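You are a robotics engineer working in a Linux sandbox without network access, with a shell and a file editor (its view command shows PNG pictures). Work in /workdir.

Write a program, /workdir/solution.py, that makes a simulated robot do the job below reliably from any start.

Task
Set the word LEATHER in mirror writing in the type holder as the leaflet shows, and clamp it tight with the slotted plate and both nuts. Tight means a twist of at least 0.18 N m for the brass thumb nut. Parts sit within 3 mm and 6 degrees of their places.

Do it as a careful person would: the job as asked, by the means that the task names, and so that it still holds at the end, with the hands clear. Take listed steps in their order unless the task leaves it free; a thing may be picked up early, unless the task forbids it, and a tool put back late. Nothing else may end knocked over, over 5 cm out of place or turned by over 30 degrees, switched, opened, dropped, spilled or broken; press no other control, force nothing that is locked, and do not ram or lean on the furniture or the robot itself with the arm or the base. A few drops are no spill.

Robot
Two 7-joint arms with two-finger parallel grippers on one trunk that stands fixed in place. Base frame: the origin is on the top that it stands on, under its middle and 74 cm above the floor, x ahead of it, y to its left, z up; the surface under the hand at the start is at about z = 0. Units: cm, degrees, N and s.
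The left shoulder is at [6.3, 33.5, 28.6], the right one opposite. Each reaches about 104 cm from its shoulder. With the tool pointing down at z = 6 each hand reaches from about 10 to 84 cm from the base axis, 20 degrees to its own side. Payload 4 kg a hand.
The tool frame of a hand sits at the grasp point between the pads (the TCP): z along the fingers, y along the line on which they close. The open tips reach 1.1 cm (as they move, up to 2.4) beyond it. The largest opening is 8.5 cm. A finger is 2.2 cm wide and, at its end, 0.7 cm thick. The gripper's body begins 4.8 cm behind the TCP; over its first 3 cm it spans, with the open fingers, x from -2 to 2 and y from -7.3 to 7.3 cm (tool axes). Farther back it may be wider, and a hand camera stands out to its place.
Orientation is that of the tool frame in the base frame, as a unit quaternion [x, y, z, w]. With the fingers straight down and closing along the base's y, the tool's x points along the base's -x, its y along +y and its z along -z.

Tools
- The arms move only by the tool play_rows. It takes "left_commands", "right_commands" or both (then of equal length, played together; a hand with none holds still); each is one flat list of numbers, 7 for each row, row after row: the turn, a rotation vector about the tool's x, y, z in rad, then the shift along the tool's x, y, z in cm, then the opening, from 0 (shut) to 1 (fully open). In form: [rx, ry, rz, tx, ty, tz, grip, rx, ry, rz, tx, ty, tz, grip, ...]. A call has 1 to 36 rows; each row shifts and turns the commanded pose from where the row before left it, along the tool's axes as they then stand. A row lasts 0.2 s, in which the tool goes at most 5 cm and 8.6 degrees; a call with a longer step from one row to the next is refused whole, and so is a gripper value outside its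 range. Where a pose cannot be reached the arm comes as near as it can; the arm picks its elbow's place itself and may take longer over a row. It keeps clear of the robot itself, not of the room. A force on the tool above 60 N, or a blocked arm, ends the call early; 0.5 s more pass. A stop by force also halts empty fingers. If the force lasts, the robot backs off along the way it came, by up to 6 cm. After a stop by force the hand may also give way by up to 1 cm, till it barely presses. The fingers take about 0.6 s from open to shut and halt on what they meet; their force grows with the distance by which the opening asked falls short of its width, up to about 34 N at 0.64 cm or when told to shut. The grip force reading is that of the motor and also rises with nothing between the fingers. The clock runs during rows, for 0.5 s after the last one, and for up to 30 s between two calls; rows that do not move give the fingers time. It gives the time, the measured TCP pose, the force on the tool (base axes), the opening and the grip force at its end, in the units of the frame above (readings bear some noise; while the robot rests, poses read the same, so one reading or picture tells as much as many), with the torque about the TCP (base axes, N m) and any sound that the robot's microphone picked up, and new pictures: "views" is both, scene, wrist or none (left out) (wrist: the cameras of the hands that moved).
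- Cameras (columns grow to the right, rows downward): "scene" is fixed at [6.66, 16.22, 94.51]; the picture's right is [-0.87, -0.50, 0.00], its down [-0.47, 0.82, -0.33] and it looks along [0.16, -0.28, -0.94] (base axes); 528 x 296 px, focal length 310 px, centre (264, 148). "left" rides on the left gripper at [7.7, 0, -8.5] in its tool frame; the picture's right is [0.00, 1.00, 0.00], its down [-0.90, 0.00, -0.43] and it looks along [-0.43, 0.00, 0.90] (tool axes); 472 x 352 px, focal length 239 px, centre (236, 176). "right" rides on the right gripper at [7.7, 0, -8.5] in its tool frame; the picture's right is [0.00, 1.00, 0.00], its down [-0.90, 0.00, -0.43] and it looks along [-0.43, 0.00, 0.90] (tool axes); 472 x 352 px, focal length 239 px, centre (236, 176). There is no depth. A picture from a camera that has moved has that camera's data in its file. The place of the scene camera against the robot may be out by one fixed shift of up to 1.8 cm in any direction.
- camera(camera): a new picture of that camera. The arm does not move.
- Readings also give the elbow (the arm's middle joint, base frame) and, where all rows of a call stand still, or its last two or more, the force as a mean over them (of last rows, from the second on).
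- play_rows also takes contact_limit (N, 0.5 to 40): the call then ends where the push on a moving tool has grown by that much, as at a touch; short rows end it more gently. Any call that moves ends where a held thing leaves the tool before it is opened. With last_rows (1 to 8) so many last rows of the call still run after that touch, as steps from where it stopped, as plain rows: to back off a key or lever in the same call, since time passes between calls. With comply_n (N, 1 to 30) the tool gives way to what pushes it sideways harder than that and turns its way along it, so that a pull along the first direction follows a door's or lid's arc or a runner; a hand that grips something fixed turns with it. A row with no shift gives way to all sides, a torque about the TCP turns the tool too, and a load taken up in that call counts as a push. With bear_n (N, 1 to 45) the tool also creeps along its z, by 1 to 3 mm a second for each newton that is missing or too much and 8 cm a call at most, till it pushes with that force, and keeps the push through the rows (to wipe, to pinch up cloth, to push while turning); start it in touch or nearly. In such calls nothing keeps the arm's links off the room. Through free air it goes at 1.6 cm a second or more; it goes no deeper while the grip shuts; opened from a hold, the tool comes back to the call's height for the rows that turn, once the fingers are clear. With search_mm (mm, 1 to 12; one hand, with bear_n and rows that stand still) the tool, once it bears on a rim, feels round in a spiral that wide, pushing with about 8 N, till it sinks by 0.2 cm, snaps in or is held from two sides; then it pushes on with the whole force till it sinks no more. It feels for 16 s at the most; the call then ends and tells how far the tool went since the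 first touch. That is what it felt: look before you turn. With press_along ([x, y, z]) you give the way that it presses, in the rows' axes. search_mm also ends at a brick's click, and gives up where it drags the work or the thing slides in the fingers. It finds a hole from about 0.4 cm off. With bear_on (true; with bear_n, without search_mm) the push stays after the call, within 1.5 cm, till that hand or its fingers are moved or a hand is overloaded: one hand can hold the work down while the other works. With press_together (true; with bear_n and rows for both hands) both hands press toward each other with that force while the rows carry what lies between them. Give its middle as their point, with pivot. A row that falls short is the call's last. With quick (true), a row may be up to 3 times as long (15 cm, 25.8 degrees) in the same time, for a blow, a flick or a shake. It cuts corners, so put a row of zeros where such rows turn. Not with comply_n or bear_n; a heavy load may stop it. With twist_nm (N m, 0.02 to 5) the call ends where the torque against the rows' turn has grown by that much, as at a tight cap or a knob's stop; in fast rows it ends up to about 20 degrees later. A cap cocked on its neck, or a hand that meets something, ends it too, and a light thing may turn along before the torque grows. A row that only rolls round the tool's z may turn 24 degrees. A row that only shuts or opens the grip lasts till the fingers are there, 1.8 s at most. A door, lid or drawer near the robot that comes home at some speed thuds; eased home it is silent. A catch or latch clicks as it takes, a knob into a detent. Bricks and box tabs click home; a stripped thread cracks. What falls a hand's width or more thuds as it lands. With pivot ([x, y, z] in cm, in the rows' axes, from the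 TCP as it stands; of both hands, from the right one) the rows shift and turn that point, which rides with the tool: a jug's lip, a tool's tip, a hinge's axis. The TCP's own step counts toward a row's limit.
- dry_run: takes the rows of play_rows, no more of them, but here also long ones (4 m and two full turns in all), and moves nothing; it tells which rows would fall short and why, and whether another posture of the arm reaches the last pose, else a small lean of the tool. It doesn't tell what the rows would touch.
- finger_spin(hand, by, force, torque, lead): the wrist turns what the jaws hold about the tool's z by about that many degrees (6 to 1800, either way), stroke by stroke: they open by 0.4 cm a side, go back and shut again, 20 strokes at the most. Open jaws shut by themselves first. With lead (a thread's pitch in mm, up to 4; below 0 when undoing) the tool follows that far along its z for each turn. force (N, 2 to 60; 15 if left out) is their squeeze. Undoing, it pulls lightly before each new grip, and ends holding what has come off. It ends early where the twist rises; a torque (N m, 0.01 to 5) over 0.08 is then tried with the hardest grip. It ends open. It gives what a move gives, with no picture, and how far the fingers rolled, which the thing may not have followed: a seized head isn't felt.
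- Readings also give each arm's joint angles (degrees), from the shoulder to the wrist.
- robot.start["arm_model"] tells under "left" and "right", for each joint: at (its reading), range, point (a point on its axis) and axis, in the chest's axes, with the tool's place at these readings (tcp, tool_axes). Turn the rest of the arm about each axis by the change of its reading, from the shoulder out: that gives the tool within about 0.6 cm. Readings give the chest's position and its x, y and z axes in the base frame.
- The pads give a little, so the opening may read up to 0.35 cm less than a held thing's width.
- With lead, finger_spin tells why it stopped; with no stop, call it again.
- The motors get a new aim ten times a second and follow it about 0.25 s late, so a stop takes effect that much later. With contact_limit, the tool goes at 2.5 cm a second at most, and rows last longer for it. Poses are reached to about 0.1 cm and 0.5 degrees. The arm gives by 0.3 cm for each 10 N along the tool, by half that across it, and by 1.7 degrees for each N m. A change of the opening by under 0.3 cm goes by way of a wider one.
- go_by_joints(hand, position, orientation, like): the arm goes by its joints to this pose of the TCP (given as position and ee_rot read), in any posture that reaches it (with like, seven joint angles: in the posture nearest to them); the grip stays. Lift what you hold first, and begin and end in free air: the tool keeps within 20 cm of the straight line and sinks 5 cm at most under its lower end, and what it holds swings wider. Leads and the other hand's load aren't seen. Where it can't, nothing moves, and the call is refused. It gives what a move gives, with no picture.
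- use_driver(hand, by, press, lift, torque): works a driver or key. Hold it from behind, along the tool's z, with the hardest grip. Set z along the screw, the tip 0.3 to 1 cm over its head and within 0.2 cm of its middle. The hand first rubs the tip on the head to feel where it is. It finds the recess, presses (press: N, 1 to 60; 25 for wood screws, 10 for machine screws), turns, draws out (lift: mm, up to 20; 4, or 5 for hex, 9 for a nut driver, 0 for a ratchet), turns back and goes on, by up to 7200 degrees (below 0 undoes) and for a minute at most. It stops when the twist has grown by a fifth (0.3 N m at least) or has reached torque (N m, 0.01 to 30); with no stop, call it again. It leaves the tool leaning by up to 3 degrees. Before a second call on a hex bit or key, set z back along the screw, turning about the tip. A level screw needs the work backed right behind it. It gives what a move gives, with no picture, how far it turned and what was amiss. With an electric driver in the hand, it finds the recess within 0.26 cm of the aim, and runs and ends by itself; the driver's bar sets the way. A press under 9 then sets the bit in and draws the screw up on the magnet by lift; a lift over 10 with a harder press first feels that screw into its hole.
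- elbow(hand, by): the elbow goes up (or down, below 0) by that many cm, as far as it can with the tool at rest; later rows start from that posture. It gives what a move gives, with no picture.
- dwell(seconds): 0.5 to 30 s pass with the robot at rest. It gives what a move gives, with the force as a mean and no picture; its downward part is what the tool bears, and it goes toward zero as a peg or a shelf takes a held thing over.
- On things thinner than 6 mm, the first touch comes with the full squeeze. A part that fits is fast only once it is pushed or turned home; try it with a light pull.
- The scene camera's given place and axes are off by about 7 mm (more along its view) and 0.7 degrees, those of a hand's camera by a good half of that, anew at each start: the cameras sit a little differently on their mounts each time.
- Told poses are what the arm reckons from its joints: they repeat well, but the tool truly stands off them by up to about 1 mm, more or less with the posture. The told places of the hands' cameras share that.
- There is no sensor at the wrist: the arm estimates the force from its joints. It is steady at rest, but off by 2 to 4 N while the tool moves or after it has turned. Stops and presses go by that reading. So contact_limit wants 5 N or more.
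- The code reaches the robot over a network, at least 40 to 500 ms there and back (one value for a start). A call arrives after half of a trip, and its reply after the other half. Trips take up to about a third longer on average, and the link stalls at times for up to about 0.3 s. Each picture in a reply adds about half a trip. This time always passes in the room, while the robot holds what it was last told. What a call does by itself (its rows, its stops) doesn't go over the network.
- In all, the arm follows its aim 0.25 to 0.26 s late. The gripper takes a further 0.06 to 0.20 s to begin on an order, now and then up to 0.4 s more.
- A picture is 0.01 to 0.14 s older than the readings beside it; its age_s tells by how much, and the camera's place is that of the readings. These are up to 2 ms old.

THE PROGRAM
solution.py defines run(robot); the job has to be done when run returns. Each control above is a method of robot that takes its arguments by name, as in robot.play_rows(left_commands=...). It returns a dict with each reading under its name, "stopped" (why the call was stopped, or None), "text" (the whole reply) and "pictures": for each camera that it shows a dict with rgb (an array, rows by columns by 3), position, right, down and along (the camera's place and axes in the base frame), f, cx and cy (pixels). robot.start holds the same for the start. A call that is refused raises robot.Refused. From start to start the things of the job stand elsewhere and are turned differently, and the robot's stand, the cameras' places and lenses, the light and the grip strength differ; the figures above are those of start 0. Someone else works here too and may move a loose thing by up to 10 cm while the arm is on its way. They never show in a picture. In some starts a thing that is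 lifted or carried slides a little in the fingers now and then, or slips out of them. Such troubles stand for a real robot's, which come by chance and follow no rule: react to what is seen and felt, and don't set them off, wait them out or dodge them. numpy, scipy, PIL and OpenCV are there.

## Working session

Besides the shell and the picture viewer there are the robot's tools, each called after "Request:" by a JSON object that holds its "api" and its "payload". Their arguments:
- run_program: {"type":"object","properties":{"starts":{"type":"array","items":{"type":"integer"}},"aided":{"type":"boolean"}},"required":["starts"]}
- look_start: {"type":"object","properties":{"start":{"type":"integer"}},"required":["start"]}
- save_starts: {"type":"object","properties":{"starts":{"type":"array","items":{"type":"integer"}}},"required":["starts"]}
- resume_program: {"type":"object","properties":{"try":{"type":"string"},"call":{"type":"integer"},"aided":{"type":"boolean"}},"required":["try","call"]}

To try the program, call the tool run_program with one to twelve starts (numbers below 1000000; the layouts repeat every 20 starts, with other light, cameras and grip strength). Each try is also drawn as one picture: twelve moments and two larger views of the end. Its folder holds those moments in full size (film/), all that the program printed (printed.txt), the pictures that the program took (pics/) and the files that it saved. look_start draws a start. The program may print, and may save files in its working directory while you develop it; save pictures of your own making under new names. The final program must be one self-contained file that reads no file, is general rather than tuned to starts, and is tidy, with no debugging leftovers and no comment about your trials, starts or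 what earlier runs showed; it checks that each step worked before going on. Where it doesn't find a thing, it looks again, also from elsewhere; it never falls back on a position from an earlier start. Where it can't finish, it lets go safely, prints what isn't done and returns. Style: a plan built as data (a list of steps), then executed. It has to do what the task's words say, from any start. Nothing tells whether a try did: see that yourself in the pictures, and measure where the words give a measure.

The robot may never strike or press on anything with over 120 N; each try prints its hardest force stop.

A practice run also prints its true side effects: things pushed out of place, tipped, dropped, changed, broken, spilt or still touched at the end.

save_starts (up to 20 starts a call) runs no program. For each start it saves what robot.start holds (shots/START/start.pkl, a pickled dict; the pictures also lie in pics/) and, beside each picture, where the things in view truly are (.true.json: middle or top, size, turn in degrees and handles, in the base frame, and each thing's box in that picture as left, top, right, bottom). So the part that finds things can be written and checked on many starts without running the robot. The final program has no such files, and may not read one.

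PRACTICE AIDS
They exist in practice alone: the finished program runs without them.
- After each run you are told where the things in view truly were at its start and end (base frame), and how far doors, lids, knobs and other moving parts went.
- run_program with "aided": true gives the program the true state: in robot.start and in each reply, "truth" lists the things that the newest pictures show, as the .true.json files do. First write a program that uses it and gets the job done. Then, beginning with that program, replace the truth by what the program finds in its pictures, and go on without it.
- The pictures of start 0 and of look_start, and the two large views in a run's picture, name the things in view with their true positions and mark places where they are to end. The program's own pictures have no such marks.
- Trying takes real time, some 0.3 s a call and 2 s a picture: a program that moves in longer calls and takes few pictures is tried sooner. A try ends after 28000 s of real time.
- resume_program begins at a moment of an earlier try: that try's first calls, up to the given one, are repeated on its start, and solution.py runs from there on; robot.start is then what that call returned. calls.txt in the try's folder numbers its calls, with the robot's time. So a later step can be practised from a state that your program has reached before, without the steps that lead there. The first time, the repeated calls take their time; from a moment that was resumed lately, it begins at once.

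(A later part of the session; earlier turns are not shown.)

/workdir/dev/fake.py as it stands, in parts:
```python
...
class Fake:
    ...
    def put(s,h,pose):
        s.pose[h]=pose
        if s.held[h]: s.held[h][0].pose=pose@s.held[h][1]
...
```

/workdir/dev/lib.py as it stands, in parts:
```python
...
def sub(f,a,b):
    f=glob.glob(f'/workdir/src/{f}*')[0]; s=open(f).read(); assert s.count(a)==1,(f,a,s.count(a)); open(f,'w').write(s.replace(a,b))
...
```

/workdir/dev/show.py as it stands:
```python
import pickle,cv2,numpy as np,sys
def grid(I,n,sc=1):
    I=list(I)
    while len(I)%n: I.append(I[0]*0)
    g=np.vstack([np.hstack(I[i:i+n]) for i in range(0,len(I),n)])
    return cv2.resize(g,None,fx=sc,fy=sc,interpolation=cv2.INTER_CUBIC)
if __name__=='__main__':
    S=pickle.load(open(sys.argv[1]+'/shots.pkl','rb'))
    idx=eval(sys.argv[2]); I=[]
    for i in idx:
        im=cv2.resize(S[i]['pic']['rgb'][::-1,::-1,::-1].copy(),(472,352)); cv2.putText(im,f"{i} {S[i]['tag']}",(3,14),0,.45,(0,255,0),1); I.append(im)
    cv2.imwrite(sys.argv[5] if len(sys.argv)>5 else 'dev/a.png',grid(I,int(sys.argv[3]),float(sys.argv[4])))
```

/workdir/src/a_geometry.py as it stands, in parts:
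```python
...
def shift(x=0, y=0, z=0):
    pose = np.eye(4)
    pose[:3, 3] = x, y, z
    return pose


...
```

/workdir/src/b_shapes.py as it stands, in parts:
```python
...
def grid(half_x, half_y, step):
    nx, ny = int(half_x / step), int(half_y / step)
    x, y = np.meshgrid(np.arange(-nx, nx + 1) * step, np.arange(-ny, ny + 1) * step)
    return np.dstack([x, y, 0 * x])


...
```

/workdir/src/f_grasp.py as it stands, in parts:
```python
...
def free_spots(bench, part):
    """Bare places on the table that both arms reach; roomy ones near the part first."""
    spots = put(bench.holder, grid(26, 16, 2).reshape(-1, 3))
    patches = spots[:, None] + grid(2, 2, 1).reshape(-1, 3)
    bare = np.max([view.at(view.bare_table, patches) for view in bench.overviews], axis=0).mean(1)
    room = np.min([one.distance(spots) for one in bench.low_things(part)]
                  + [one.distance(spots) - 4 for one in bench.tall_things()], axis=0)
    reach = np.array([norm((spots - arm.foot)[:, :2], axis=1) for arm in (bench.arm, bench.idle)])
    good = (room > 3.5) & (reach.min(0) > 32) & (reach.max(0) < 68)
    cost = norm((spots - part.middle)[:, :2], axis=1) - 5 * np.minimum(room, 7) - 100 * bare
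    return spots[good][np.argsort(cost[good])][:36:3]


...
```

```bash
cd /workdir; cat src/g_job.py; cat src/z_log.py; cat dev/inject.py; cat dev/build.sh
```

```text
# ------------------------------------------------------------------------- handling parts

TORQUE = 0.28


def pick(bench, part, grasp):
    """Take hold of the part, after a last look from just above it."""
    arm, tool = bench.arm, part.pose @ grasp.tool
    arm.grip(grasp.opening)
    bench.travel(tool)
    over = part.corners()[:, 2].max() + 1 - put(tool, hand_points(grasp.opening))[:, 2].min()
    arm.move(shift(z=max(over, 2.5)) @ tool)
    view = bench.masked(arm.look())
    if part.rough:
        pose = part.pose if brass_match(view, part.middle)(part) > 0.2 else None
    else:
        pose = refit([view], part, (*LEVEL, 2), AROUND)
    if pose is None or apart(pose[:3, 3], part.pose[:3, 3]) > 0.6:
        raise Trouble(f"the {part.kind} is no longer where it was")
    part.pose, tool = pose, pose @ grasp.tool
    if arm.feel(tool) and arm.aim[2, 3] > tool[2, 3] + 0.25:
        bench.barred.append(tool)
        raise Trouble(f"the fingers met something beside the {part.kind}")
    arm.grip(0)
    if abs(arm.width - grasp.width) > (0.65 if part.rough else 0.3):
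        bench.barred.append(tool)
        raise Trouble(f"the fingers did not close on the {part.kind}")
    bench.loose.remove(part)
    bench.taken_from, arm.load = part.pose, Part(part.kind, inv(grasp.tool), rough=part.rough)


def sight_load(arm, view, doubt, tries):
    """Measure anew where the held part sits in the fingers. Gives how far that is from before."""
    before = arm.load.pose
    pose = refit([view], Part(arm.load.kind, view.tool @ before), doubt, tries, 0.12)
    if pose is not None:
        arm.load.pose = inv(view.tool) @ pose
    return norm((arm.load.pose - before)[:3, 3])


def lift(arm):
    if arm.feel(shift(z=2) @ arm.aim, 0.5, 15):
        arm.grip(arm.width + 0.8)
        raise Trouble("the part does not come free")


def lower_over(bench, tool):
    """Go to just above everything on the table, over this pose of the tool."""
    arm = bench.arm
    if arm.load and arm.load.kind != PLATE:
        bench.carry(tool)
    else:
        bench.travel(tool)
    low = shift(z=FREE_HEIGHT - put(tool, arm.bulk())[:, 2].min()) @ tool
    if arm.aim[2, 3] > low[2, 3] + 0.5:
        arm.move(low)


def let_go(arm):
    arm.grip(arm.width + 0.8)
    arm.rise(3.5)


def set_down(bench, pose):
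    """Leave the held part on the table at this pose."""
    arm = bench.arm
    tool = pose @ inv(arm.load.pose)
    lower_over(bench, tool)
    if not arm.feel(shift(z=1) @ tool, 0.5):
        arm.feel(shift(z=-0.3) @ tool, 0.15, 6)
    bench.loose.append(Part(arm.load.kind, pose, 1.0, arm.load.rough))
    let_go(arm)


def insert(bench, seat, goal):
    """Aim the held part at its seat by sight, and feel it in."""
    arm = bench.arm
    aside = shift(-0.3 if seat.kind in FONT else 0)
    lower_over(bench, bench.holder @ aside @ goal @ inv(arm.load.pose))
    view = arm.look()
    doubt = (0.3, 0.1, 0.2, 0.05, 3, 1) if seat.kind == PLATE else (0.02, 0.02, 0.3, 0.01, 0.01, 0.01)
    if sight_load(arm, view, doubt, np.outer((0, 0.25, 0.5, 0.75), (0, 0, -1))) > 0.7:
        raise Slip(f"the {seat.kind} has slid in the fingers")
    holder = bench.sight_holder([view], [one.at(view.tool) for one in arm.load.boxes()])
    tool, beside = (holder @ way @ goal @ inv(arm.load.pose) for way in (shift(), aside))
    high, proud = {PLATE: (2.5, 0.5), NUT: (0.9, 0.25)}.get(seat.kind, (0.9, 0.35))
    touched = arm.feel(shift(z=high + 0.1) @ beside, 0.4) or arm.feel(shift(z=high) @ tool, 0.4)
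    if not touched:
        arm.feel(shift(z=-0.3) @ tool, 0.15, 6)
    if arm.measured()[2, 3] > tool[2, 3] + proud:
        arm.play([arm.aim] * 2, bear_n=8, search_mm=3)
    if arm.measured()[2, 3] > tool[2, 3] + proud:
        raise Trouble(f"the {seat.kind} does not go in")
    bench.loose.append(Part(seat.kind, holder @ goal, 1.0))
    if seat.kind == NUT:
        arm.spin(720, TORQUE)
    let_go(arm)


def look_at_seat(bench, seat, ahead=0):
    return bench.look_at(put(bench.holder, (seat.x + ahead, 0, seat.z + 0.5)))


def in_seat(bench, seat, views):
    """The part that the views show rightly in this seat, in the holder's frame, or None."""
    holder = bench.sight_holder(views)
    part = bench.settled(views, Part(seat.kind, holder @ seat.pose()))
    if part is None:
        return None
    pose = inv(holder) @ part.pose
    square = lean(pose) < 3 and (seat.kind == NUT or abs(heading(pose)) < 6)
    near = apart(pose[:3, 3], (seat.x, 0)) < 0.3 and pose[2, 3] < seat.z + 0.35
    return Part(seat.kind, pose) if square and near else None


def proofread(bench, seats):
    """See that these types sit right. From one that does not, the word counts as not set."""
    views = []
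    for seat in seats:
        for ahead in (None, -1.8, 0.5):
            views = views if ahead is None else look_at_seat(bench, seat, ahead)
            if views and in_seat(bench, seat, views):
                break
        else:
            for later in TYPE_SEATS[TYPE_SEATS.index(seat):]:
                if later in bench.placed and PLATE_SEAT not in bench.placed:
                    bench.loose.append(Part(later.kind, bench.holder @ bench.placed.pop(later).pose, 1.0))
            raise Trouble(f"the {seat.kind} does not sit right")


def advance(bench, seat):
    """Make one move toward filling the seat, or see that it is filled."""
    part = bench.find(seat.kind)
    if part.kind == seat.kind and apart(put(inv(bench.holder), part.middle), (seat.x, 0)) < 0.5:
        seated = in_seat(bench, seat, bench.last_views[:2])
        if seated:
            bench.loose.remove(part)
            bench.placed[seat] = seated
            return
    arm, grasp, goal, direct = plan_move(bench, part, seat)
    bench.use(arm)
    pick(bench, part, grasp)
    if direct:
        sight_load(arm, arm.look(), (*LEVEL, 0.01), AROUND[:1])
    lift(arm)
    if direct:
        insert(bench, seat, goal)
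    else:
        set_down(bench, goal)


# -------------------------------------------------------------------------------- the job

def park_arms(bench):
    for arm in (bench.arm, bench.idle):
        arm.swing(arm.park, arm.parked)


def survey(bench):
    """Find and measure the holder, then whatever stands round it."""
    views = []
    for places in OVERVIEWS:
        views += bench.look_over(places)
        bench.leaflet = find_leaflet(views)
        bench.holder = next((pose for pose in map(find_holder, views) if pose is not None), None)
        if bench.holder is not None and bench.leaflet:
            break
    if bench.holder is None:
        raise Trouble("the type holder is not to be seen")
    bench.take_stock(bench.calibrate(views))


def set_part(bench, seat):
    """Fill this seat, and first any earlier one whose part has been upset."""
    for due in SEATS[:SEATS.index(seat) + 1]:
        for _ in range(10):
            if due not in bench.placed:
                advance(bench, due)
        if due not in bench.placed:
            raise Trouble(f"the {due.kind} is still not in its place")


def check_word(bench):
    set_part(bench, TYPE_SEATS[-1])
    proofread(bench, TYPE_SEATS)


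def tighten(bench, seat):
    """Turn the nut until it takes the torque, and takes it again without turning."""
    grasp = Grasp(shift(z=tips(2.5) - 0.1) @ DOWN, 2.5, 3.8)
    ways = [(arm, way_in(bench, arm, seat, grasp)) for arm in (bench.arm, bench.idle)]
    arm, goal = next(((arm, goal) for arm, goal in ways if goal is not None), (None, None))
    if arm is None:
        raise Trouble("neither arm reaches the nut")
    bench.use(arm)
    for _ in range(6):
        arm.grip(grasp.opening)
        lower_over(bench, bench.holder @ goal @ grasp.tool)
        if arm.feel(bench.sight_holder([arm.look()]) @ goal @ grasp.tool):
            raise Trouble("the fingers do not get round the nut")
        tight = arm.spin(900, TORQUE)
        arm.rise(3.5)
        if tight:
            return
    raise Trouble("the nut does not take the torque")


def check_clamp(bench):
    for seat in NUT_SEATS:
        nut = in_seat(bench, seat, look_at_seat(bench, seat))
        if not nut or nut.pose[2, 3] > HOLDER_HEIGHT + PLATE_HEIGHT + 0.35:
            raise Trouble("a nut is not down on the plate")


def withdraw(bench):
    bench.travel(bench.arm.park)


PLAN = [
    ("raise both arms", park_arms, ()),
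    ("survey the table", survey, ()),
    *[(f"set the {seat.kind} type", set_part, (seat,)) for seat in TYPE_SEATS],
    ("proofread the word", check_word, ()),
    ("lay on the slotted plate", set_part, (PLATE_SEAT,)),
    ("start the right nut", set_part, (NUT_SEATS[0],)),
    ("start the left nut", set_part, (NUT_SEATS[1],)),
    ("tighten the left nut", tighten, (NUT_SEATS[1],)),
    ("tighten the right nut", tighten, (NUT_SEATS[0],)),
    ("try the left nut again", tighten, (NUT_SEATS[1],)),
    ("see that both nuts are down", check_clamp, ()),
    ("proofread the clamped word", check_word, ()),
]
ATTEMPTS, REPEATS = 25, 5


def recover(bench):
    """Leave the working hand empty and slack, and look where a part has fallen."""
    arm = bench.arm
    if arm.load:
        pose = standing_place(bench, arm, Part(arm.load.kind, arm.aim @ arm.load.pose),
                              Grasp(inv(arm.load.pose), arm.width, arm.width + 0.8), turn())
        set_down(bench, bench.taken_from if pose is None else pose)
    elif arm.opening == 0:
        let_go(arm)
    if arm.lost_at is not None:
        place, arm.lost_at = arm.lost_at, None
        bench.take_stock(bench.look_at(place, PLATE_VIEWS, 17))
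        if clearance(place, bench.placed_boxes()) < 8 and len(bench.placed) < len(WORD):
            proofread(bench, list(bench.placed))


def carry_out(bench, name, action, arguments):
    """Try a step until it has worked, or keeps failing in the same way. Gives whether it has."""
    troubles = Counter()
    for _ in range(ATTEMPTS):
        try:
            recover(bench)
            action(bench, *arguments)
            return True
        except (Trouble, bench.robot.Refused, np.linalg.LinAlgError, cv2.error) as trouble:
            print(f"Trying to {name}: {trouble}")
            troubles[str(trouble)] += not isinstance(trouble, Slip)
            if troubles[str(trouble)] == REPEATS:
                break
    return False


def run(robot):
    bench, undone = Bench(robot), list(PLAN)
    while undone and carry_out(bench, *undone[0]):
        undone.pop(0)
    carry_out(bench, "take the hands clear", withdraw, ())
    print("Not done: " + "; ".join(step[0] for step in undone) if undone else "LEATHER is set and clamped.")


# ---- development wrapper
import pickle, time, traceback
np.set_printoptions(precision=2, suppress=True, linewidth=220)
_LOG = {'file': 'log.txt', 'calls': [], 'robot': None, 'depth': 0}
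def _log(*a):
    with open(_LOG['file'], 'a') as f: f.write(f"{len(_LOG['calls']):3d} " + ' ' * _LOG['depth'] + ' '.join(map(_fmt, a)) + '\n')
def _fmt(x):
    if isinstance(x, np.ndarray) and x.shape == (4, 4):
        t = lean(x @ DOWN) if x[2, 2] < -.3 else lean(x)
        return f"<{x[0,3]:.2f} {x[1,3]:.2f} {x[2,3]:.2f} y{heading(x):.1f}" + (f" t{t:.1f}" if t > .05 else '') + ('v>' if x[2, 2] < -.3 else '>')
    if isinstance(x, Part): return {SPOT: '?', STRANGER: '!'}.get(x.kind, x.kind) + _fmt(x.pose)
    if isinstance(x, Box): return 'Box' + _fmt(x.pose) + str(x.half)
    if isinstance(x, Grasp): return f"Grasp({_fmt(x.tool)} w{x.width} o{x.opening:.1f} c{x.cost:.2f})"
    if isinstance(x, Arm): return x.hand
    if isinstance(x, View): return f"V{getattr(x, 'n', '')}"
    if isinstance(x, Seat): return f"Seat({x.kind} {x.x:.2f})"
    if isinstance(x, Bench): return ''
    if isinstance(x, (list, tuple)): return '[' + ' '.join(map(_fmt, x)) + ']'
    if isinstance(x, np.ndarray): return str(x.round(1).tolist())
    if isinstance(x, float): return f"{x:.2f}"
    return str(x)
def _traced(f, name, entry=False):
    def g(*a, **k):
        if entry: _log('>', name, *a)
        _LOG['depth'] += 1; t = time.process_time()
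        try: r = f(*a, **k)
        except Trouble as e:
            if not hasattr(e, 'told'): e.told = 1; _log('TROUBLE', name, e)
            raise
        finally: _LOG['depth'] -= 1
        if not entry: _log(name, *a, '->', r, f"({time.process_time() - t:.1f}s)")
        return r
    return g
for _n in 'find_holder find_leaflet find_board fit_fallen plan_move in_seat'.split(): globals()[_n] = _traced(globals()[_n], _n)
for _n in 'pick insert set_down'.split(): globals()[_n] = _traced(globals()[_n], _n, True)
for _n in 'examine settled route'.split(): setattr(Bench, _n, _traced(getattr(Bench, _n), _n))
def _wrap(owner, name, after):
    f = owner[name] if isinstance(owner, dict) else getattr(owner, name)
    def g(*a, **k):
        r = f(*a, **k); after(r, *a); return r
    owner.__setitem__(name, g) if isinstance(owner, dict) else setattr(owner, name, g)
_wrap(Bench, 'take_stock', lambda r, b, *a: _log('stock', b.loose))
_wrap(Bench, 'calibrate', lambda r, b, *a: _log('calibrated', b.arm, b.holder, b.arm.camera.mount[:3, 3], angles(b.arm.camera.mount)))
_wrap(Bench, 'sight_holder', lambda r, b, v, *a: _log('holder', v, r))
_wrap(Arm, 'look', lambda r, a: setattr(r, 'n', len(_LOG['calls']) - 1))
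_wrap(globals(), 'sight_load', lambda r, a, v, *d: _log('load', v, a.load, 'at', v.tool @ a.load.pose, 'moved', r))
_carry_out = carry_out
def carry_out(bench, name, *a):
    _LOG['bench'] = bench; _log('STEP', name, 't', bench.arm.reply['time'])
    return _carry_out(bench, name, *a)
class _Spy:
    def __init__(s, robot): s.robot, s.start, s.Refused = robot, robot.start, robot.Refused
    def __getattr__(s, name):
        def call(**k):
            if len(_LOG['calls']) > _LOG.get('limit', 1000): raise SystemError('call limit')
            try: r = getattr(s.robot, name)(**k)
            except s.robot.Refused as e:
                _log('REFUSED', name, k, e); _LOG['calls'].append((name, k, str(e))); raise
            h = k.get('hand') or ('left' if 'left_commands' in k else 'right')
            if r.get('stopped') or name == 'finger_spin' or 'bear_n' in k:
                _log(name, {a: b for a, b in k.items() if 'commands' not in a}, np.array(r[h + '_position']), np.array(r[h + '_force']), r[h + '_grip_width'],
                     [l[:70] for l in r['text'].split('\n') if not l.startswith(('left_', 'right_', 'time', 'chest')) and 'allow a turn' not in l and 'head pan' not in l])
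            if r.get('truth') and r.get('pictures') and h + '_position' in r:
                near = [f"{t['name'].replace('letter ', '')[:5]}{t['centre']}{t['yaw']}/{t['tilt']}" for t in r['truth'] if apart(t['centre'], r[h + '_position']) < 2]
                if near: _log('   truth', *near)
            _LOG['calls'].append((name, k, r))
            return r
        return call
_run = run
_print = print
def print(*a, **k):
    _print(*a, **k)
    if a and str(a[0]).startswith(('Trying', 'Not done')): _log('PRINT', *a)
def run(robot):
    try: _run(_Spy(robot))
    except Exception: _log(traceback.format_exc()); raise
    finally:
        b = _LOG.get('bench'); _log('END t', b.arm.reply['time'], 'cpu', time.process_time())
        if _LOG['file'] == 'log.txt':
            pickle.dump((robot.start, _LOG['calls'], {a.hand: (a.camera.mount, a.camera.table_hue, a.holder) for a in (b.arm, b.idle)}), open('calls.pkl', 'wb'))


# ---- dev only: let parts fall on purpose
_rng = np.random.default_rng()
_state = {'n': 0, 'plate': 0, 'nut': 0}
_swing = Arm.swing
def _swing2(self, goal, joints):
    b = _LOG['bench']
    if self.load and not self.load.rough:
        k = self.load.kind; over = b.on_holder(goal[:3, 3])
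        p = {PLATE: .8 if not _state['plate'] else .2, NUT: .35 if over and _state['nut'] < 2 else .05}.get(k, (.33 if over else .08) * (_state['n'] < 4))
        if _rng.random() < p:
            _state[k if k in _state else 'n'] += 1
            share = _rng.uniform(.1, 1) if k == PLATE or not over else max(.3, 1 - _rng.uniform(0, 6) / apart(goal[:3, 3], self.aim[:3, 3]))
            q = self.joints + (joints - self.joints) * share
            mid = shift(z=0 if over else 2.5) @ self.chain(q)[0]; way = (goal - self.aim)[:3, 3]; way = way / (norm(way) + 1e-6) * _rng.uniform(0, .7)
            _swing(self, shift(*-way) @ mid, q)
            load, self.load, self.opening = self.load, None, self.width + 1
            self.play([shift(*way * i) @ self.aim for i in (1, 2, 3)]); _log('INJECT drop', k, self.aim)
            self.load, self.opening = load, 0
            self.play([self.aim])
    return _swing(self, goal, joints)
Arm.swing = _swing2
PLAN[:] = [s for s in PLAN if s[1] not in (tighten, check_clamp)]
_spin = Arm.spin
Arm.spin = lambda s, by, torque: _spin(s, 180, torque)
_LOG['limit'] = 900
cd /workdir; if [ "$1" = final ]; then cat src/[a-y]_*.py > solution.py; else cat src/[a-z]_*.py $1 > solution.py; fi; python -m py_compile solution.py && wc -l solution.py; rm -rf __pycache__
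```

```bash
cd /workdir/dev; rm inject.py; cat fake.py; cat lib.py
```

```text
"""Kinematic stand-in for the robot, to shake out logic errors."""
import os; os.environ['OMP_NUM_THREADS']=os.environ['OPENBLAS_NUM_THREADS']='1'
import lib
from lib import *
cv2.setNumThreads(1)
exec(compile(open('/workdir/src/z_log.py').read(),'/workdir/src/z_log.py','exec'),lib.__dict__)
def world(st):
    T=start_truth(st)
    for f in glob.glob(f'/workdir/runs/007_start{20+st%20}/shots.pkl'):
        for s in pickle.load(open(f,'rb')): T+=[t for t in s['truth'] if all(apart(t['centre'],u['centre'])>1 for u in T)]
    parts=[];W={'leaflet':dict(centre=[61,4],yaw=-90)}
    if st%20==18: T+=[dict(name=n,centre=c,yaw=30,tilt=0) for n,c in(('letter l type',[10,-4,1.4]),('nut',[12,-12,.5]),('nut',[20,-24,.5]))]
    for t in T:
        k=kind_of(t); c=np.array(t['centre'],float); W[k]=t
        if k in FONT or k in('nut','plate'):
            if k=='plate': c[2]=1.65
            if k=='nut': c[2]=.55
            parts.append(Part(k,flat(*c,t['yaw'])@turn(y=t['tilt'])@shift(z=-{'nut':.55,'plate':.25}.get(k,1.4))))
    bx,by=W['type board']['centre'][:2]
    H=flat(round((bx-11.5)/5)*5,round((by+.5)/5)*5-.5,0,-90); B=BOARD.at(flat(bx,by,0,W['type board']['yaw']))
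    L=box(21.3,(0,30),(-.3,0)).at(flat(*W['leaflet']['centre'][:2],0,W['leaflet']['yaw'])@shift(y=-9)@turn(x=60))
    R=[b.at(flat(*W['plate']['centre'][:2],0,W['plate']['yaw'])) for b in PLATE_REST]
    return parts,H,B,L,R
class Fake:
    class Refused(Exception): pass
    def __init__(s,st,events=()):
        s.start=pickle.load(open(f'/workdir/shots/{st%20}/start.pkl','rb')); s.parts,s.H,s.B,s.L,s.R=world(st); s.rng=np.random.default_rng(st); s.t=0; s.events=list(events); s.grabs=0
        s.k={h:Arm(s,h) for h in('left','right')}; s.pose={h:a.measured() for h,a in s.k.items()}; s.q={h:a.joints for h,a in s.k.items()}; s.w={h:8.5 for h in s.k}; s.held={h:None for h in s.k}
        s.mount={h:nudge(s.rng.normal(0,.25,6)) for h in s.k}; s.turned={}
        s.tex=cv2.resize((s.rng.random((40,56))>.3).astype(np.float32),(430,300),interpolation=cv2.INTER_CUBIC)
    def fixed(s): return [b.at(s.H) for b in HOLDER+[RED_BAR]]+[s.B,s.L]+s.R+MAST
    def render(s,h):
        told=s.pose[h]@CAMERA; C=told@s.mount[h]; eye=C[:3,3]; u,v=np.meshgrid(np.arange(472)-235.5,np.arange(352)-175.5); D=np.dstack([u/239,v/239,u*0+1])@C[:3,:3].T
        depth=np.where(D[...,2]<0,-eye[2]/np.minimum(D[...,2],-1e-6),1e6); im=np.zeros(D.shape)+(185,178,155)
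        steel,wood,brass=(105,108,115),(165,115,65),(190,140,35)
        hb=[box(10.5,2.4,(0,1.6)),HOLDER[1]]+[b for k in(-1,1) for b in(box((5.14*k,10.5*k),2.4,(0,2.23)),box(10.5,(1.24*k,2.4*k),(0,2.23)))]+[Box(b.pose,b.half*(.6,.6,1)) for b in STUDS]
        items=[(b.at(s.H),steel,None) for b in hb]+[(RED_BAR.at(s.H),(160,55,55),None),(s.B,wood,None),(s.L,(220,220,215),'leaf')]+[(b,wood,None) for b in s.R]+[(b,(50,50,55),None) for b in MAST[:-1]+[b.at(s.pose[h]) for b in finger_boxes(s.w[h])]]
        items+=[(b,(190,195,205) if p.kind=='plate' else brass,p) for p in s.parts for b in p.boxes()]
        for b,col,p in items:
            loc=put(inv(C),b.corners())
            if loc[:,2].max()<.5: continue
            if loc[:,2].min()<.5: x0,y0,x1,y1=0,0,472,352
            else: px=loc[:,:2]/loc[:,2:]*239+(236,176); x0,y0=np.clip(px.min(0)-1,0,999).astype(int); x1,y1=np.clip(px.max(0)+2,0,999).astype(int)
            d=D[y0:y1,x0:x1]
            if not d.size: continue
            t=b.entry(eye,eye+d); m=(t<depth[y0:y1,x0:x1])&(t>0); P=eye+d[m]*t[m][:,None]; l=put(inv(b.pose),P); ax=(abs(l)-b.half).argmax(1); c=np.outer(.7+.3*abs(b.pose[2,ax])+.08*abs(b.pose[0,ax]),col)
            if p=='leaf': c*=.3+.7*s.tex[np.clip((l[:,1]+15)*10,0,299).astype(int),np.clip((l[:,0]+21.3)*10,0,429).astype(int)][:,None]
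            elif p:
                l=put(inv(p.pose),P)
                if p.kind=='plate':
                    ok=~(((abs(l[:,:2])<SLOT).all(1))|(np.hypot(abs(l[:,0])-8.6,l[:,1])<.37)); c=c[ok]; m[m]=ok
                elif p.kind=='nut': c[norm(l[:,:2],axis=1)<.315]=(40,30,10)
                else: top=l[:,2]>2.699; c[top]=(40,38,35)+ink(p.kind,l[top],.03)[:,None]*(175,150,85)
            im[y0:y1,x0:x1][m]=c; depth[y0:y1,x0:x1][m]=t[m]
        im=np.clip(cv2.GaussianBlur(im,(0,0),.6)+s.rng.normal(0,1.2,im.shape),0,255).astype(np.uint8)
        return dict(rgb=im,position=told[:3,3],right=told[:3,0],down=told[:3,1],along=told[:3,2],f=239.,cx=236,cy=176)
    def reply(s,stopped=None,view=None,**k):
        r=dict(stopped=stopped,text=str(stopped),time=round(s.t),pictures={view:s.render(view)} if view else {},**k)
        for h in s.k: r.update({h+'_position':s.pose[h][:3,3],h+'_ee_rot':Rotation.from_matrix(s.pose[h][:3,:3]).as_quat(),h+'_grip_width':s.w[h],h+'_joint angles':s.q[h],h+'_force':np.zeros(3)})
        return r
    def put(s,h,pose):
        s.pose[h]=pose
        if s.held[h]: s.held[h][0].pose=pose@s.held[h][1]
    def scatter(s,p,att):
        while True:
            q=Part(p.kind,turn(z=s.rng.uniform(0,360))@att); q.pose=shift(*p.middle[:2]+s.rng.uniform(-7,7,2),-q.corners()[:,2].min())@q.pose
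            if clearance(surface(q.boxes(),.5),s.fixed()+[b for o in s.parts if o is not p for b in o.boxes()])>.1: p.pose=q.pose; lib._log('EVENT',p); return
    def go_by_joints(s,hand,position,orientation,like):
        h=hand; s.t+=1+abs(np.array(like)-s.q[h]).max()/20; s.q[h]=np.array(like); s.put(h,nudge(np.r_[position,Rotation.from_quat(orientation).as_rotvec(degrees=True)]))
        if s.held[h] and ('drop',s.grabs) in s.events:
            p=s.held[h][0]; s.held[h]=None; s.w[h]=0; s.scatter(p,[turn(y=90),turn(x=98),turn(y=180),turn()][s.rng.integers(3) if p.kind in FONT else 3 if p.kind=='plate' else 0]); return s.reply('the held thing left the tool')
        if ('move',s.grabs) in s.events and not s.held[h]:
            for p in s.parts:
                if apart(p.middle,position)<2 and p.pose[2,3]<1: s.scatter(p,turn()); s.events.remove(('move',s.grabs)); break
        return s.reply()
    def play_rows(s,left_commands=None,right_commands=None,views=None,**k):
        h='left' if left_commands else 'right'; rows=np.reshape(left_commands or right_commands,(-1,7))
        if len(rows)>36 or norm(rows[:,:3],axis=1).max()>.15 or norm(rows[:,3:6],axis=1).max()>5 or rows[:,6].max()>1: raise s.Refused('long')
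        s.t+=.5
        for row in rows:
            s.t+=.2; old=s.pose[h]; s.put(h,old@nudge(np.r_[row[3:6],np.degrees(row[:3])])); w=row[6]*8.5
            if w>0: s.held[h]=None; s.w[h]=w
            elif not s.held[h] and s.w[h]>0:
                was,s.w[h]=s.w[h],0
                for p in s.parts:
                    l=put(inv(s.pose[h]),surface(p.boxes(),.15)); l=l[(abs(l[:,0])<1.1)&(abs(l[:,1])<was/2)&(l[:,2]<2.4)]
                    if len(l): s.w[h]=np.ptp(l[:,1]); s.held[h]=p,shift(y=-(l[:,1].max()+l[:,1].min())/2)@inv(s.pose[h])@p.pose; s.grabs+=1; s.put(h,s.pose[h]); break
            if norm(row[:6])>1e-6:
                q=s.k[h].solve(s.pose[h],s.q[h]); s.q[h]=s.q[h] if q is None else q
                pts=put(s.pose[h],hand_points(round(s.w[h],1))); p=s.held[h] and s.held[h][0]
                hit=min(clearance(pts,s.fixed()+[b for o in s.parts if o is not p for b in o.boxes()]),pts[:,2].min())<-.05
                if hit: lib._log('HAND HIT',s.pose[h])
                if p: hit|=p.corners()[:,2].min()<-.05+({'nut':3.37,'plate':2.23}.get(p.kind,1.6) if HOLDER[0].at(s.H).distance(np.r_[p.middle[:2],1])<0 else 0) and s.pose[h][2,3]<old[2,3]
                if hit and 'contact_limit' in k: s.put(h,old); return s.reply('the force on the tool changed')
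        return s.reply(view=h if views else None)
    def finger_spin(s,hand,by,**k):
        p=min(s.parts,key=lambda p:apart(p.middle,s.pose[hand][:3,3])); s.held[hand]=None; s.w[hand]=3.7; a=s.turned.get(p,0); d=min(by,2250-a); s.turned[p]=a+d; p.pose[2,3]=3.37-(a+d)/3600; s.t+=d/14
        return s.reply('the twist at the wrist rose to the torque asked for' if d<by else None,**{'fingers rolled':d})
if __name__=='__main__':
    for st in eval(sys.argv[1]):
        f=Fake(st,eval(sys.argv[2]) if len(sys.argv)>2 else ()); lib._LOG.update(file=f'/tmp/fake{st}.txt',calls=[]); open(lib._LOG['file'],'w'); t=time.time()
        print('==',st)
        try: lib.run(f)
        except Exception: import traceback; traceback.print_exc(limit=-4)
        print('sim',round(f.t),'real',round(time.time()-t),'calls',len(lib._LOG['calls']),'pics',sum(bool(c[2]['pictures']) for c in lib._LOG['calls']),'grabs',f.grabs,'hits',open(lib._LOG['file']).read().count('HAND HIT'),flush=True)
import sys,pickle,time,json,glob
sys.path.insert(0,'/workdir/dev')
from show import grid as montage
for _f in sorted(glob.glob('/workdir/src/[a-y]_*.py')): exec(compile(open(_f).read(),_f,'exec'))
np.set_printoptions(precision=2,suppress=True,linewidth=190)
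def six(T): return np.r_[T[:3,3],angles(T)]
def kind_of(t):
    n=t['name']; return n[7].upper() if n.startswith('letter') else 'nut' if 'nut' in n else 'plate' if n=='slotted plate' else n
def start_truth(st):
    T={}
    for c in('scene','left','right'):
        for t in json.load(open(f'/workdir/shots/{st%20}/pics/000_{c}.true.json'))['things']: T[t['name'],tuple(t['centre'])]=t
    return list(T.values())
def centre(part): return put(part.pose,[0,0,{'nut':.55,'plate':.25}.get(part.kind,1.4)])
def compare(part,truth):
    c=centre(part); t=min(truth,key=lambda t:norm(c-t['centre'])); per=180 if part.kind in('H','plate') else 360
    return kind_of(t),c-t['centre'],0 if part.kind=='nut' else (heading(part.pose)-t['yaw']+per/2)%per-per/2
class Run:
    def __init__(s,d):
        s.dir=glob.glob(f'/workdir/runs/{d}')[0] if d[0]!='/' else d; s.name=s.dir.split('start')[-1]
        s.start,s.calls,cams=pickle.load(open(s.dir+'/calls.pkl','rb')); s.cam={}; s.holder={}
        for h in cams:
            s.cam[h]=Camera(s.start['pictures'][h],s.tool(s.start,h)); s.cam[h].mount,s.cam[h].table_hue,s.holder[h]=cams[h]
        s.log=open(s.dir+'/log.txt').read().split('\n')
    def tool(s,r,h): return nudge(np.r_[r[h+'_position'],Rotation.from_quat(r[h+'_ee_rot']).as_rotvec(degrees=True)])
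    def view(s,i):
        r=s.calls[i][2]; h,p=list(r['pictures'].items())[0]; v=View(p,s.cam[h],round(r[h+'_grip_width'],1)); v.truth=r.get('truth'); v.n=i; v.hand=h; return v
def runs(p): return (Run(d) for d in sorted(glob.glob(f'/workdir/runs/{p}*')))
def sub(f,a,b):
    f=glob.glob(f'/workdir/src/{f}*')[0]; s=open(f).read(); assert s.count(a)==1,(f,a,s.count(a)); open(f,'w').write(s.replace(a,b))
def sheet(ims,c,name='a'):
    ims=list(ims)
    while len(ims)%c: ims.append(ims[0]*0)
    cv2.imwrite(f'/workdir/dev/{name}.png',np.vstack([np.hstack(ims[i:i+c]) for i in range(0,len(ims),c)])[...,::-1])
def crop(v,point,r=50,k=2,label='',parts=(),pts=None):
    c=v.project(np.array(point,float)); im=sample(v.rgb,c+grid(r,r,1/k)[...,:2]).astype(np.uint8).copy()
    for p in parts:
        for b in p.boxes():
            P=(v.project(b.corners())-c+r)*k
            for i,j in combinations(range(8),2):
                if (SIGNS[i]==SIGNS[j]).sum()==2: cv2.line(im,tuple(np.int32(P[i]*16)),tuple(np.int32(P[j]*16)),(0,255,255),1,cv2.LINE_AA,4)
    if pts is not None:
        for P in (v.project(pts)-c+r)*k: cv2.circle(im,tuple(np.int32(P*16)),8,(0,255,255),-1,cv2.LINE_AA,4)
    cv2.putText(im,str(label),(3,14),0,.45,(255,0,255),1); return im
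```

```bash
cd /workdir/dev; python - <<'E'
from lib import *
sub('f_','''    """Bare places on the table that both arms reach; roomy ones near the part first."""
    spots = put(bench.holder, grid(26, 16, 2).reshape(-1, 3))''','''    """Bare places on the table; first the roomy ones near the part that both arms reach."""
    spots = put(bench.holder @ shift(y=4), grid(30, 20, 2).reshape(-1, 3))''')
sub('f_','''    good = (room > 3.5) & (reach.min(0) > 32) & (reach.max(0) < 68)
    cost = norm((spots - part.middle)[:, :2], axis=1) - 5 * np.minimum(room, 7) - 100 * bare
    return spots[good][np.argsort(cost[good])][:36:3]''','''    strain = np.maximum(abs(reach - 50) - 18, 0).sum(0)
    cost = norm((spots - part.middle)[:, :2], axis=1) + 8 * strain - 5 * room.clip(0, 7) - 100 * bare
    return spots[room > 3][np.argsort(cost[room > 3])][:36:3]''')
E
(python fake.py "[18]" "[('drop',1),('drop',4),('drop',7),('move',2)]" > /tmp/a.out 2>&1; python fake.py "[1,2,4,5,6,8,9]" >> /tmp/a.out 2>&1) &
python fake.py "[10,11,12,13,14,15,16,19]" > /tmp/b.out 2>&1; wait; cat /tmp/a.out /tmp/b.out
```

```text
Traceback (most recent call last):
  File "/workdir/src/e_bench.py", line 97, in hop
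    arm.swing(end, last)
    ~~~~~~~~~^^^^^^^^^^^
  File "/workdir/src/d_arm.py", line 138, in swing
    stopped = self.call("go_by_joints", hand=self.hand, position=goal[:3, 3].tolist(),
  File "/workdir/src/d_arm.py", line 96, in call
    self.reply = getattr(self.robot, name)(**arguments)
                 ~~~~~~~~~~~~~~~~~~~~~~~~~^^^^^^^^^^^^^
  File "/workdir/src/z_log.py", line 57, in call
    if len(_LOG['calls']) > _LOG.get('limit', 1000): raise SystemError('call limit')
                                                     ^^^^^^^^^^^^^^^^^^^^^^^^^^^^^^^
SystemError: call limit
== 18
Trying to set the L type: the L slipped out of the fingers
Trying to set the E type: the E slipped out of the fingers
Trying to set the E type: the E slipped out of the fingers
Trying to set the E type: the E is still not in its place
Trying to set the E type: the E is still not in its place
Trying to set the E type: the E is still not in its place
sim 1458 real 115 calls 1001 pics 262 grabs 37 hits 0
== 1
LEATHER is set and clamped.
sim 1008 real 31 calls 414 pics 104 grabs 11 hits 1
== 2
LEATHER is set and clamped.
sim 1004 real 31 calls 419 pics 107 grabs 12 hits 0
== 4
LEATHER is set and clamped.
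sim 965 real 30 calls 401 pics 103 grabs 11 hits 1
== 5
LEATHER is set and clamped.
sim 942 real 26 calls 382 pics 101 grabs 10 hits 1
== 6
LEATHER is set and clamped.
sim 989 real 27 calls 399 pics 102 grabs 11 hits 1
== 8
LEATHER is set and clamped.
sim 1003 real 25 calls 400 pics 102 grabs 11 hits 1
== 9
LEATHER is set and clamped.
sim 933 real 24 calls 392 pics 102 grabs 11 hits 1
== 10
LEATHER is set and clamped.
sim 982 real 31 calls 391 pics 105 grabs 10 hits 1
== 11
LEATHER is set and clamped.
sim 922 real 29 calls 388 pics 102 grabs 11 hits 1
== 12
Trying to set the H type: the fingers did not close on the H
Trying to set the H type: the fingers did not close on the H
Trying to set the H type: the H is no longer where it was
LEATHER is set and clamped.
sim 1145 real 39 calls 506 pics 122 grabs 16 hits 1
== 13
LEATHER is set and clamped.
sim 951 real 30 calls 383 pics 101 grabs 10 hits 1
== 14
LEATHER is set and clamped.
sim 969 real 31 calls 401 pics 104 grabs 11 hits 1
== 15
LEATHER is set and clamped.
sim 948 real 27 calls 383 pics 101 grabs 10 hits 1
== 16
LEATHER is set and clamped.
sim 991 real 27 calls 386 pics 101 grabs 10 hits 1
== 19
LEATHER is set and clamped.
sim 968 real 30 calls 413 pics 108 grabs 11 hits 1
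```

```bash
cd /workdir/dev; grep -E "STEP|EVENT|plan_move|examine|PRINT" /tmp/fake18.txt | cut -c1-220 | head -70
```

```text
  0 STEP raise both arms t 0.00
  2 STEP survey the table t 8
 20 STEP set the L type t 68
 24 examine  L<23.80 10.02 -0.08 y94.0> -> L<23.80 10.02 0.00 y93.8> (0.4s)
 24 plan_move  L<23.80 10.02 0.00 y93.8> Seat(L 4.53) -> [left Grasp(<-0.00 -0.35 3.58 y90.0v> w1.2 o2.8 c0.78) <12.00 0.50 0.00 y-56.2> False] (0.5s)
 32  EVENT L<12.73 4.37 1.27 y-172.8 t98.0>
 33 PRINT Trying to set the L type: the L slipped out of the fingers
 45 examine  L<9.98 -4.01 -0.11 y29.1> -> L<10.01 -4.00 0.00 y29.9> (0.6s)
 45 plan_move  L<10.01 -4.00 0.00 y29.9> Seat(L 4.53) -> [left Grasp(<-0.00 -0.85 3.81 y90.0 t20.0v> w1.2 o2.8 c1.06) <34.00 -19.50 0.00 y-60.1> False] (1.0s)
 64  EVENT nut<40.19 -25.85 0.00 y-56.4>
 66 examine  L<34.00 -19.50 0.00 y-60.1> -> L<34.00 -19.50 0.00 y-59.9> (0.8s)
 66 plan_move  L<34.00 -19.50 0.00 y-59.9> Seat(L 4.53) -> [left Grasp(<-0.65 0.00 3.57 y0.0v> w1.8 o3.4 c1.03) <4.53 0.00 1.60 y0.0> True] (0.1s)
 89 examine  L<20.00 -0.05 1.60 y-90.0> -> L<19.99 -0.01 1.54 y-89.9> (0.4s)
 89 STEP set the E type t 210
 93 examine  E<29.59 -12.70 -0.12 y84.1> -> E<29.60 -12.70 0.00 y84.0> (0.7s)
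 93 plan_move  E<29.60 -12.70 0.00 y84.0> Seat(E 3.27) -> [left Grasp(<-0.60 0.00 3.57 y0.0v> w1.8 o3.4 c0.98) <3.27 0.00 1.60 y0.0> True] (0.1s)
102  EVENT E<26.63 -8.02 2.70 y160.1v>
103 PRINT Trying to set the E type: the E slipped out of the fingers
122 examine  ?<26.52 -7.78 0.00 y0.0> -> E<26.64 -8.02 2.72 y-19.5v> (2.0s)
122 plan_move  E<26.64 -8.02 2.72 y-19.5v> Seat(E 3.27) -> [left Grasp(<-0.00 1.42 -0.46 y90.0 t35.0> w1.3 o2.9 c1.40) <33.70 -17.90 1.27 y10.5 t98.0> False] (1.0s)
148 examine  E<33.70 -17.90 1.27 y10.5 t98.0> -> E<33.70 -17.95 1.38 y12.0 t99.5> (1.6s)
148 plan_move  E<33.70 -17.95 1.38 y12.0 t99.5> Seat(E 3.27) -> [left Grasp(<0.00 1.78 1.65 y0.0 t90.0> w1.3 o2.9 c0.61) <33.66 -15.90 1.27 y12.0 t98.0> False] (0.7s)
173 examine  E<33.66 -15.90 1.27 y12.0 t98.0> -> E<33.68 -15.92 1.46 y10.5 t97.8> (1.6s)
173 plan_move  E<33.68 -15.92 1.46 y10.5 t97.8> Seat(E 3.27) -> [left Grasp(<0.00 1.78 1.65 y0.0 t90.0> w1.3 o2.9 c0.61) <33.70 -15.90 1.27 y10.5 t98.0> False] (0.8s)
181  EVENT E<35.54 -11.66 1.27 y61.4 t98.0>
182 PRINT Trying to set the E type: the E slipped out of the fingers
199 examine  ?<36.72 -12.25 0.00 y0.0> -> E<35.53 -11.68 1.28 y63.0 t99.1> (1.7s)
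199 plan_move  E<35.53 -11.68 1.28 y63.0 t99.1> Seat(E 3.27) -> [left Grasp(<0.00 1.78 1.65 y0.0 t90.0> w1.3 o2.9 c0.61) <32.37 -17.59 1.27 y93.0 t98.0> False] (0.4s)
226 examine  E<32.37 -17.59 1.27 y93.0 t98.0> -> E<32.37 -17.55 1.36 y91.5 t96.5> (2.4s)
226 plan_move  E<32.37 -17.55 1.36 y91.5 t96.5> Seat(E 3.27) -> [left Grasp(<0.00 1.78 1.65 y0.0 t90.0> w1.3 o2.9 c0.61) <32.37 -17.54 1.27 y91.5 t98.0> False] (0.8s)
253 examine  E<32.37 -17.54 1.27 y91.5 t98.0> -> E<32.36 -17.55 1.42 y91.5 t99.5> (1.8s)
253 plan_move  E<32.36 -17.55 1.42 y91.5 t99.5> Seat(E 3.27) -> [left Grasp(<0.00 1.78 1.65 y0.0 t90.0> w1.3 o2.9 c0.61) <32.37 -17.54 1.27 y91.5 t98.0> False] (0.7s)
280 examine  E<32.37 -17.54 1.27 y91.5 t98.0> -> E<32.36 -17.54 1.36 y91.5 t98.0> (1.8s)
280 plan_move  E<32.36 -17.54 1.36 y91.5 t98.0> Seat(E 3.27) -> [left Grasp(<0.00 1.78 1.65 y0.0 t90.0> w1.3 o2.9 c0.61) <32.37 -17.54 1.27 y91.5 t98.0> False] (0.8s)
307 examine  E<32.37 -17.54 1.27 y91.5 t98.0> -> E<32.34 -17.55 1.36 y91.5 t98.0> (1.8s)
307 plan_move  E<32.34 -17.55 1.36 y91.5 t98.0> Seat(E 3.27) -> [left Grasp(<0.00 1.78 1.65 y0.0 t90.0> w1.3 o2.9 c0.61) <32.37 -17.54 1.27 y91.5 t98.0> False] (0.8s)
334 examine  E<32.37 -17.54 1.27 y91.5 t98.0> -> E<32.36 -17.55 1.38 y91.5 t98.0> (1.9s)
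334 plan_move  E<32.36 -17.55 1.38 y91.5 t98.0> Seat(E 3.27) -> [left Grasp(<0.00 1.78 1.65 y0.0 t90.0> w1.3 o2.9 c0.61) <32.37 -17.54 1.27 y91.5 t98.0> False] (0.8s)
361 examine  E<32.37 -17.54 1.27 y91.5 t98.0> -> E<32.33 -17.55 1.35 y91.5 t98.0> (1.9s)
361 plan_move  E<32.33 -17.55 1.35 y91.5 t98.0> Seat(E 3.27) -> [left Grasp(<0.00 1.78 1.65 y0.0 t90.0> w1.3 o2.9 c0.61) <32.37 -17.54 1.27 y91.5 t98.0> False] (0.8s)
388 examine  E<32.37 -17.54 1.27 y91.5 t98.0> -> E<32.36 -17.55 1.38 y91.5 t98.0> (1.8s)
388 plan_move  E<32.36 -17.55 1.38 y91.5 t98.0> Seat(E 3.27) -> [left Grasp(<0.00 1.78 1.65 y0.0 t90.0> w1.3 o2.9 c0.61) <32.37 -17.54 1.27 y91.5 t98.0> False] (0.8s)
415 examine  E<32.37 -17.54 1.27 y91.5 t98.0> -> E<32.33 -17.55 1.35 y91.5 t98.0> (1.8s)
415 plan_move  E<32.33 -17.55 1.35 y91.5 t98.0> Seat(E 3.27) -> [left Grasp(<0.00 1.78 1.65 y0.0 t90.0> w1.3 o2.9 c0.61) <32.37 -17.54 1.27 y91.5 t98.0> False] (0.8s)
442 examine  E<32.37 -17.54 1.27 y91.5 t98.0> -> E<32.36 -17.55 1.38 y91.5 t98.0> (1.8s)
442 plan_move  E<32.36 -17.55 1.38 y91.5 t98.0> Seat(E 3.27) -> [left Grasp(<0.00 1.78 1.65 y0.0 t90.0> w1.3 o2.9 c0.61) <32.37 -17.54 1.27 y91.5 t98.0> False] (0.8s)
455 PRINT Trying to set the E type: the E is still not in its place
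469 examine  E<32.37 -17.54 1.27 y91.5 t98.0> -> E<32.33 -17.55 1.35 y91.5 t98.0> (1.8s)
469 plan_move  E<32.33 -17.55 1.35 y91.5 t98.0> Seat(E 3.27) -> [left Grasp(<0.00 1.78 1.65 y0.0 t90.0> w1.3 o2.9 c0.61) <32.37 -17.54 1.27 y91.5 t98.0> False] (0.8s)
496 examine  E<32.37 -17.54 1.27 y91.5 t98.0> -> E<32.36 -17.55 1.38 y91.5 t98.0> (1.8s)
496 plan_move  E<32.36 -17.55 1.38 y91.5 t98.0> Seat(E 3.27) -> [left Grasp(<0.00 1.78 1.65 y0.0 t90.0> w1.3 o2.9 c0.61) <32.37 -17.54 1.27 y91.5 t98.0> False] (0.8s)
523 examine  E<32.37 -17.54 1.27 y91.5 t98.0> -> E<32.33 -17.55 1.35 y91.5 t98.0> (1.8s)
523 plan_move  E<32.33 -17.55 1.35 y91.5 t98.0> Seat(E 3.27) -> [left Grasp(<0.00 1.78 1.65 y0.0 t90.0> w1.3 o2.9 c0.61) <32.37 -17.54 1.27 y91.5 t98.0> False] (0.8s)
550 examine  E<32.37 -17.54 1.27 y91.5 t98.0> -> E<32.36 -17.55 1.39 y91.5 t98.0> (1.8s)
550 plan_move  E<32.36 -17.55 1.39 y91.5 t98.0> Seat(E 3.27) -> [left Grasp(<0.00 1.78 1.65 y0.0 t90.0> w1.3 o2.9 c0.61) <32.37 -17.54 1.27 y91.5 t98.0> False] (0.8s)
577 examine  E<32.37 -17.54 1.27 y91.5 t98.0> -> E<32.33 -17.55 1.36 y91.5 t98.0> (1.8s)
577 plan_move  E<32.33 -17.55 1.36 y91.5 t98.0> Seat(E 3.27) -> [left Grasp(<0.00 1.78 1.65 y0.0 t90.0> w1.3 o2.9 c0.61) <32.37 -17.54 1.27 y91.5 t98.0> False] (0.8s)
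604 examine  E<32.37 -17.54 1.27 y91.5 t98.0> -> E<32.36 -17.55 1.37 y91.5 t98.0> (1.8s)
604 plan_move  E<32.36 -17.55 1.37 y91.5 t98.0> Seat(E 3.27) -> [left Grasp(<0.00 1.78 1.65 y0.0 t90.0> w1.3 o2.9 c0.61) <32.37 -17.54 1.27 y91.5 t98.0> False] (0.8s)
631 examine  E<32.37 -17.54 1.27 y91.5 t98.0> -> E<32.33 -17.55 1.35 y91.5 t98.0> (1.8s)
631 plan_move  E<32.33 -17.55 1.35 y91.5 t98.0> Seat(E 3.27) -> [left Grasp(<0.00 1.78 1.65 y0.0 t90.0> w1.3 o2.9 c0.61) <32.37 -17.54 1.27 y91.5 t98.0> False] (0.8s)
658 examine  E<32.37 -17.54 1.27 y91.5 t98.0> -> E<32.36 -17.55 1.39 y91.5 t98.0> (1.9s)
658 plan_move  E<32.36 -17.55 1.39 y91.5 t98.0> Seat(E 3.27) -> [left Grasp(<0.00 1.78 1.65 y0.0 t90.0> w1.3 o2.9 c0.61) <32.37 -17.54 1.27 y91.5 t98.0> False] (0.8s)
685 examine  E<32.37 -17.54 1.27 y91.5 t98.0> -> E<32.33 -17.55 1.35 y91.5 t98.0> (1.8s)
685 plan_move  E<32.33 -17.55 1.35 y91.5 t98.0> Seat(E 3.27) -> [left Grasp(<0.00 1.78 1.65 y0.0 t90.0> w1.3 o2.9 c0.61) <32.37 -17.54 1.27 y91.5 t98.0> False] (0.8s)
712 examine  E<32.37 -17.54 1.27 y91.5 t98.0> -> E<32.35 -17.55 1.38 y91.5 t98.0> (1.9s)
712 plan_move  E<32.35 -17.55 1.38 y91.5 t98.0> Seat(E 3.27) -> [left Grasp(<0.00 1.78 1.65 y0.0 t90.0> w1.3 o2.9 c0.61) <32.37 -17.54 1.27 y91.5 t98.0> False] (0.8s)
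725 PRINT Trying to set the E type: the E is still not in its place
739 examine  E<32.37 -17.54 1.27 y91.5 t98.0> -> E<32.33 -17.55 1.35 y91.5 t98.0> (1.9s)
739 plan_move  E<32.33 -17.55 1.35 y91.5 t98.0> Seat(E 3.27) -> [left Grasp(<0.00 1.78 1.65 y0.0 t90.0> w1.3 o2.9 c0.61) <32.37 -17.54 1.27 y91.5 t98.0> False] (0.8s)
```

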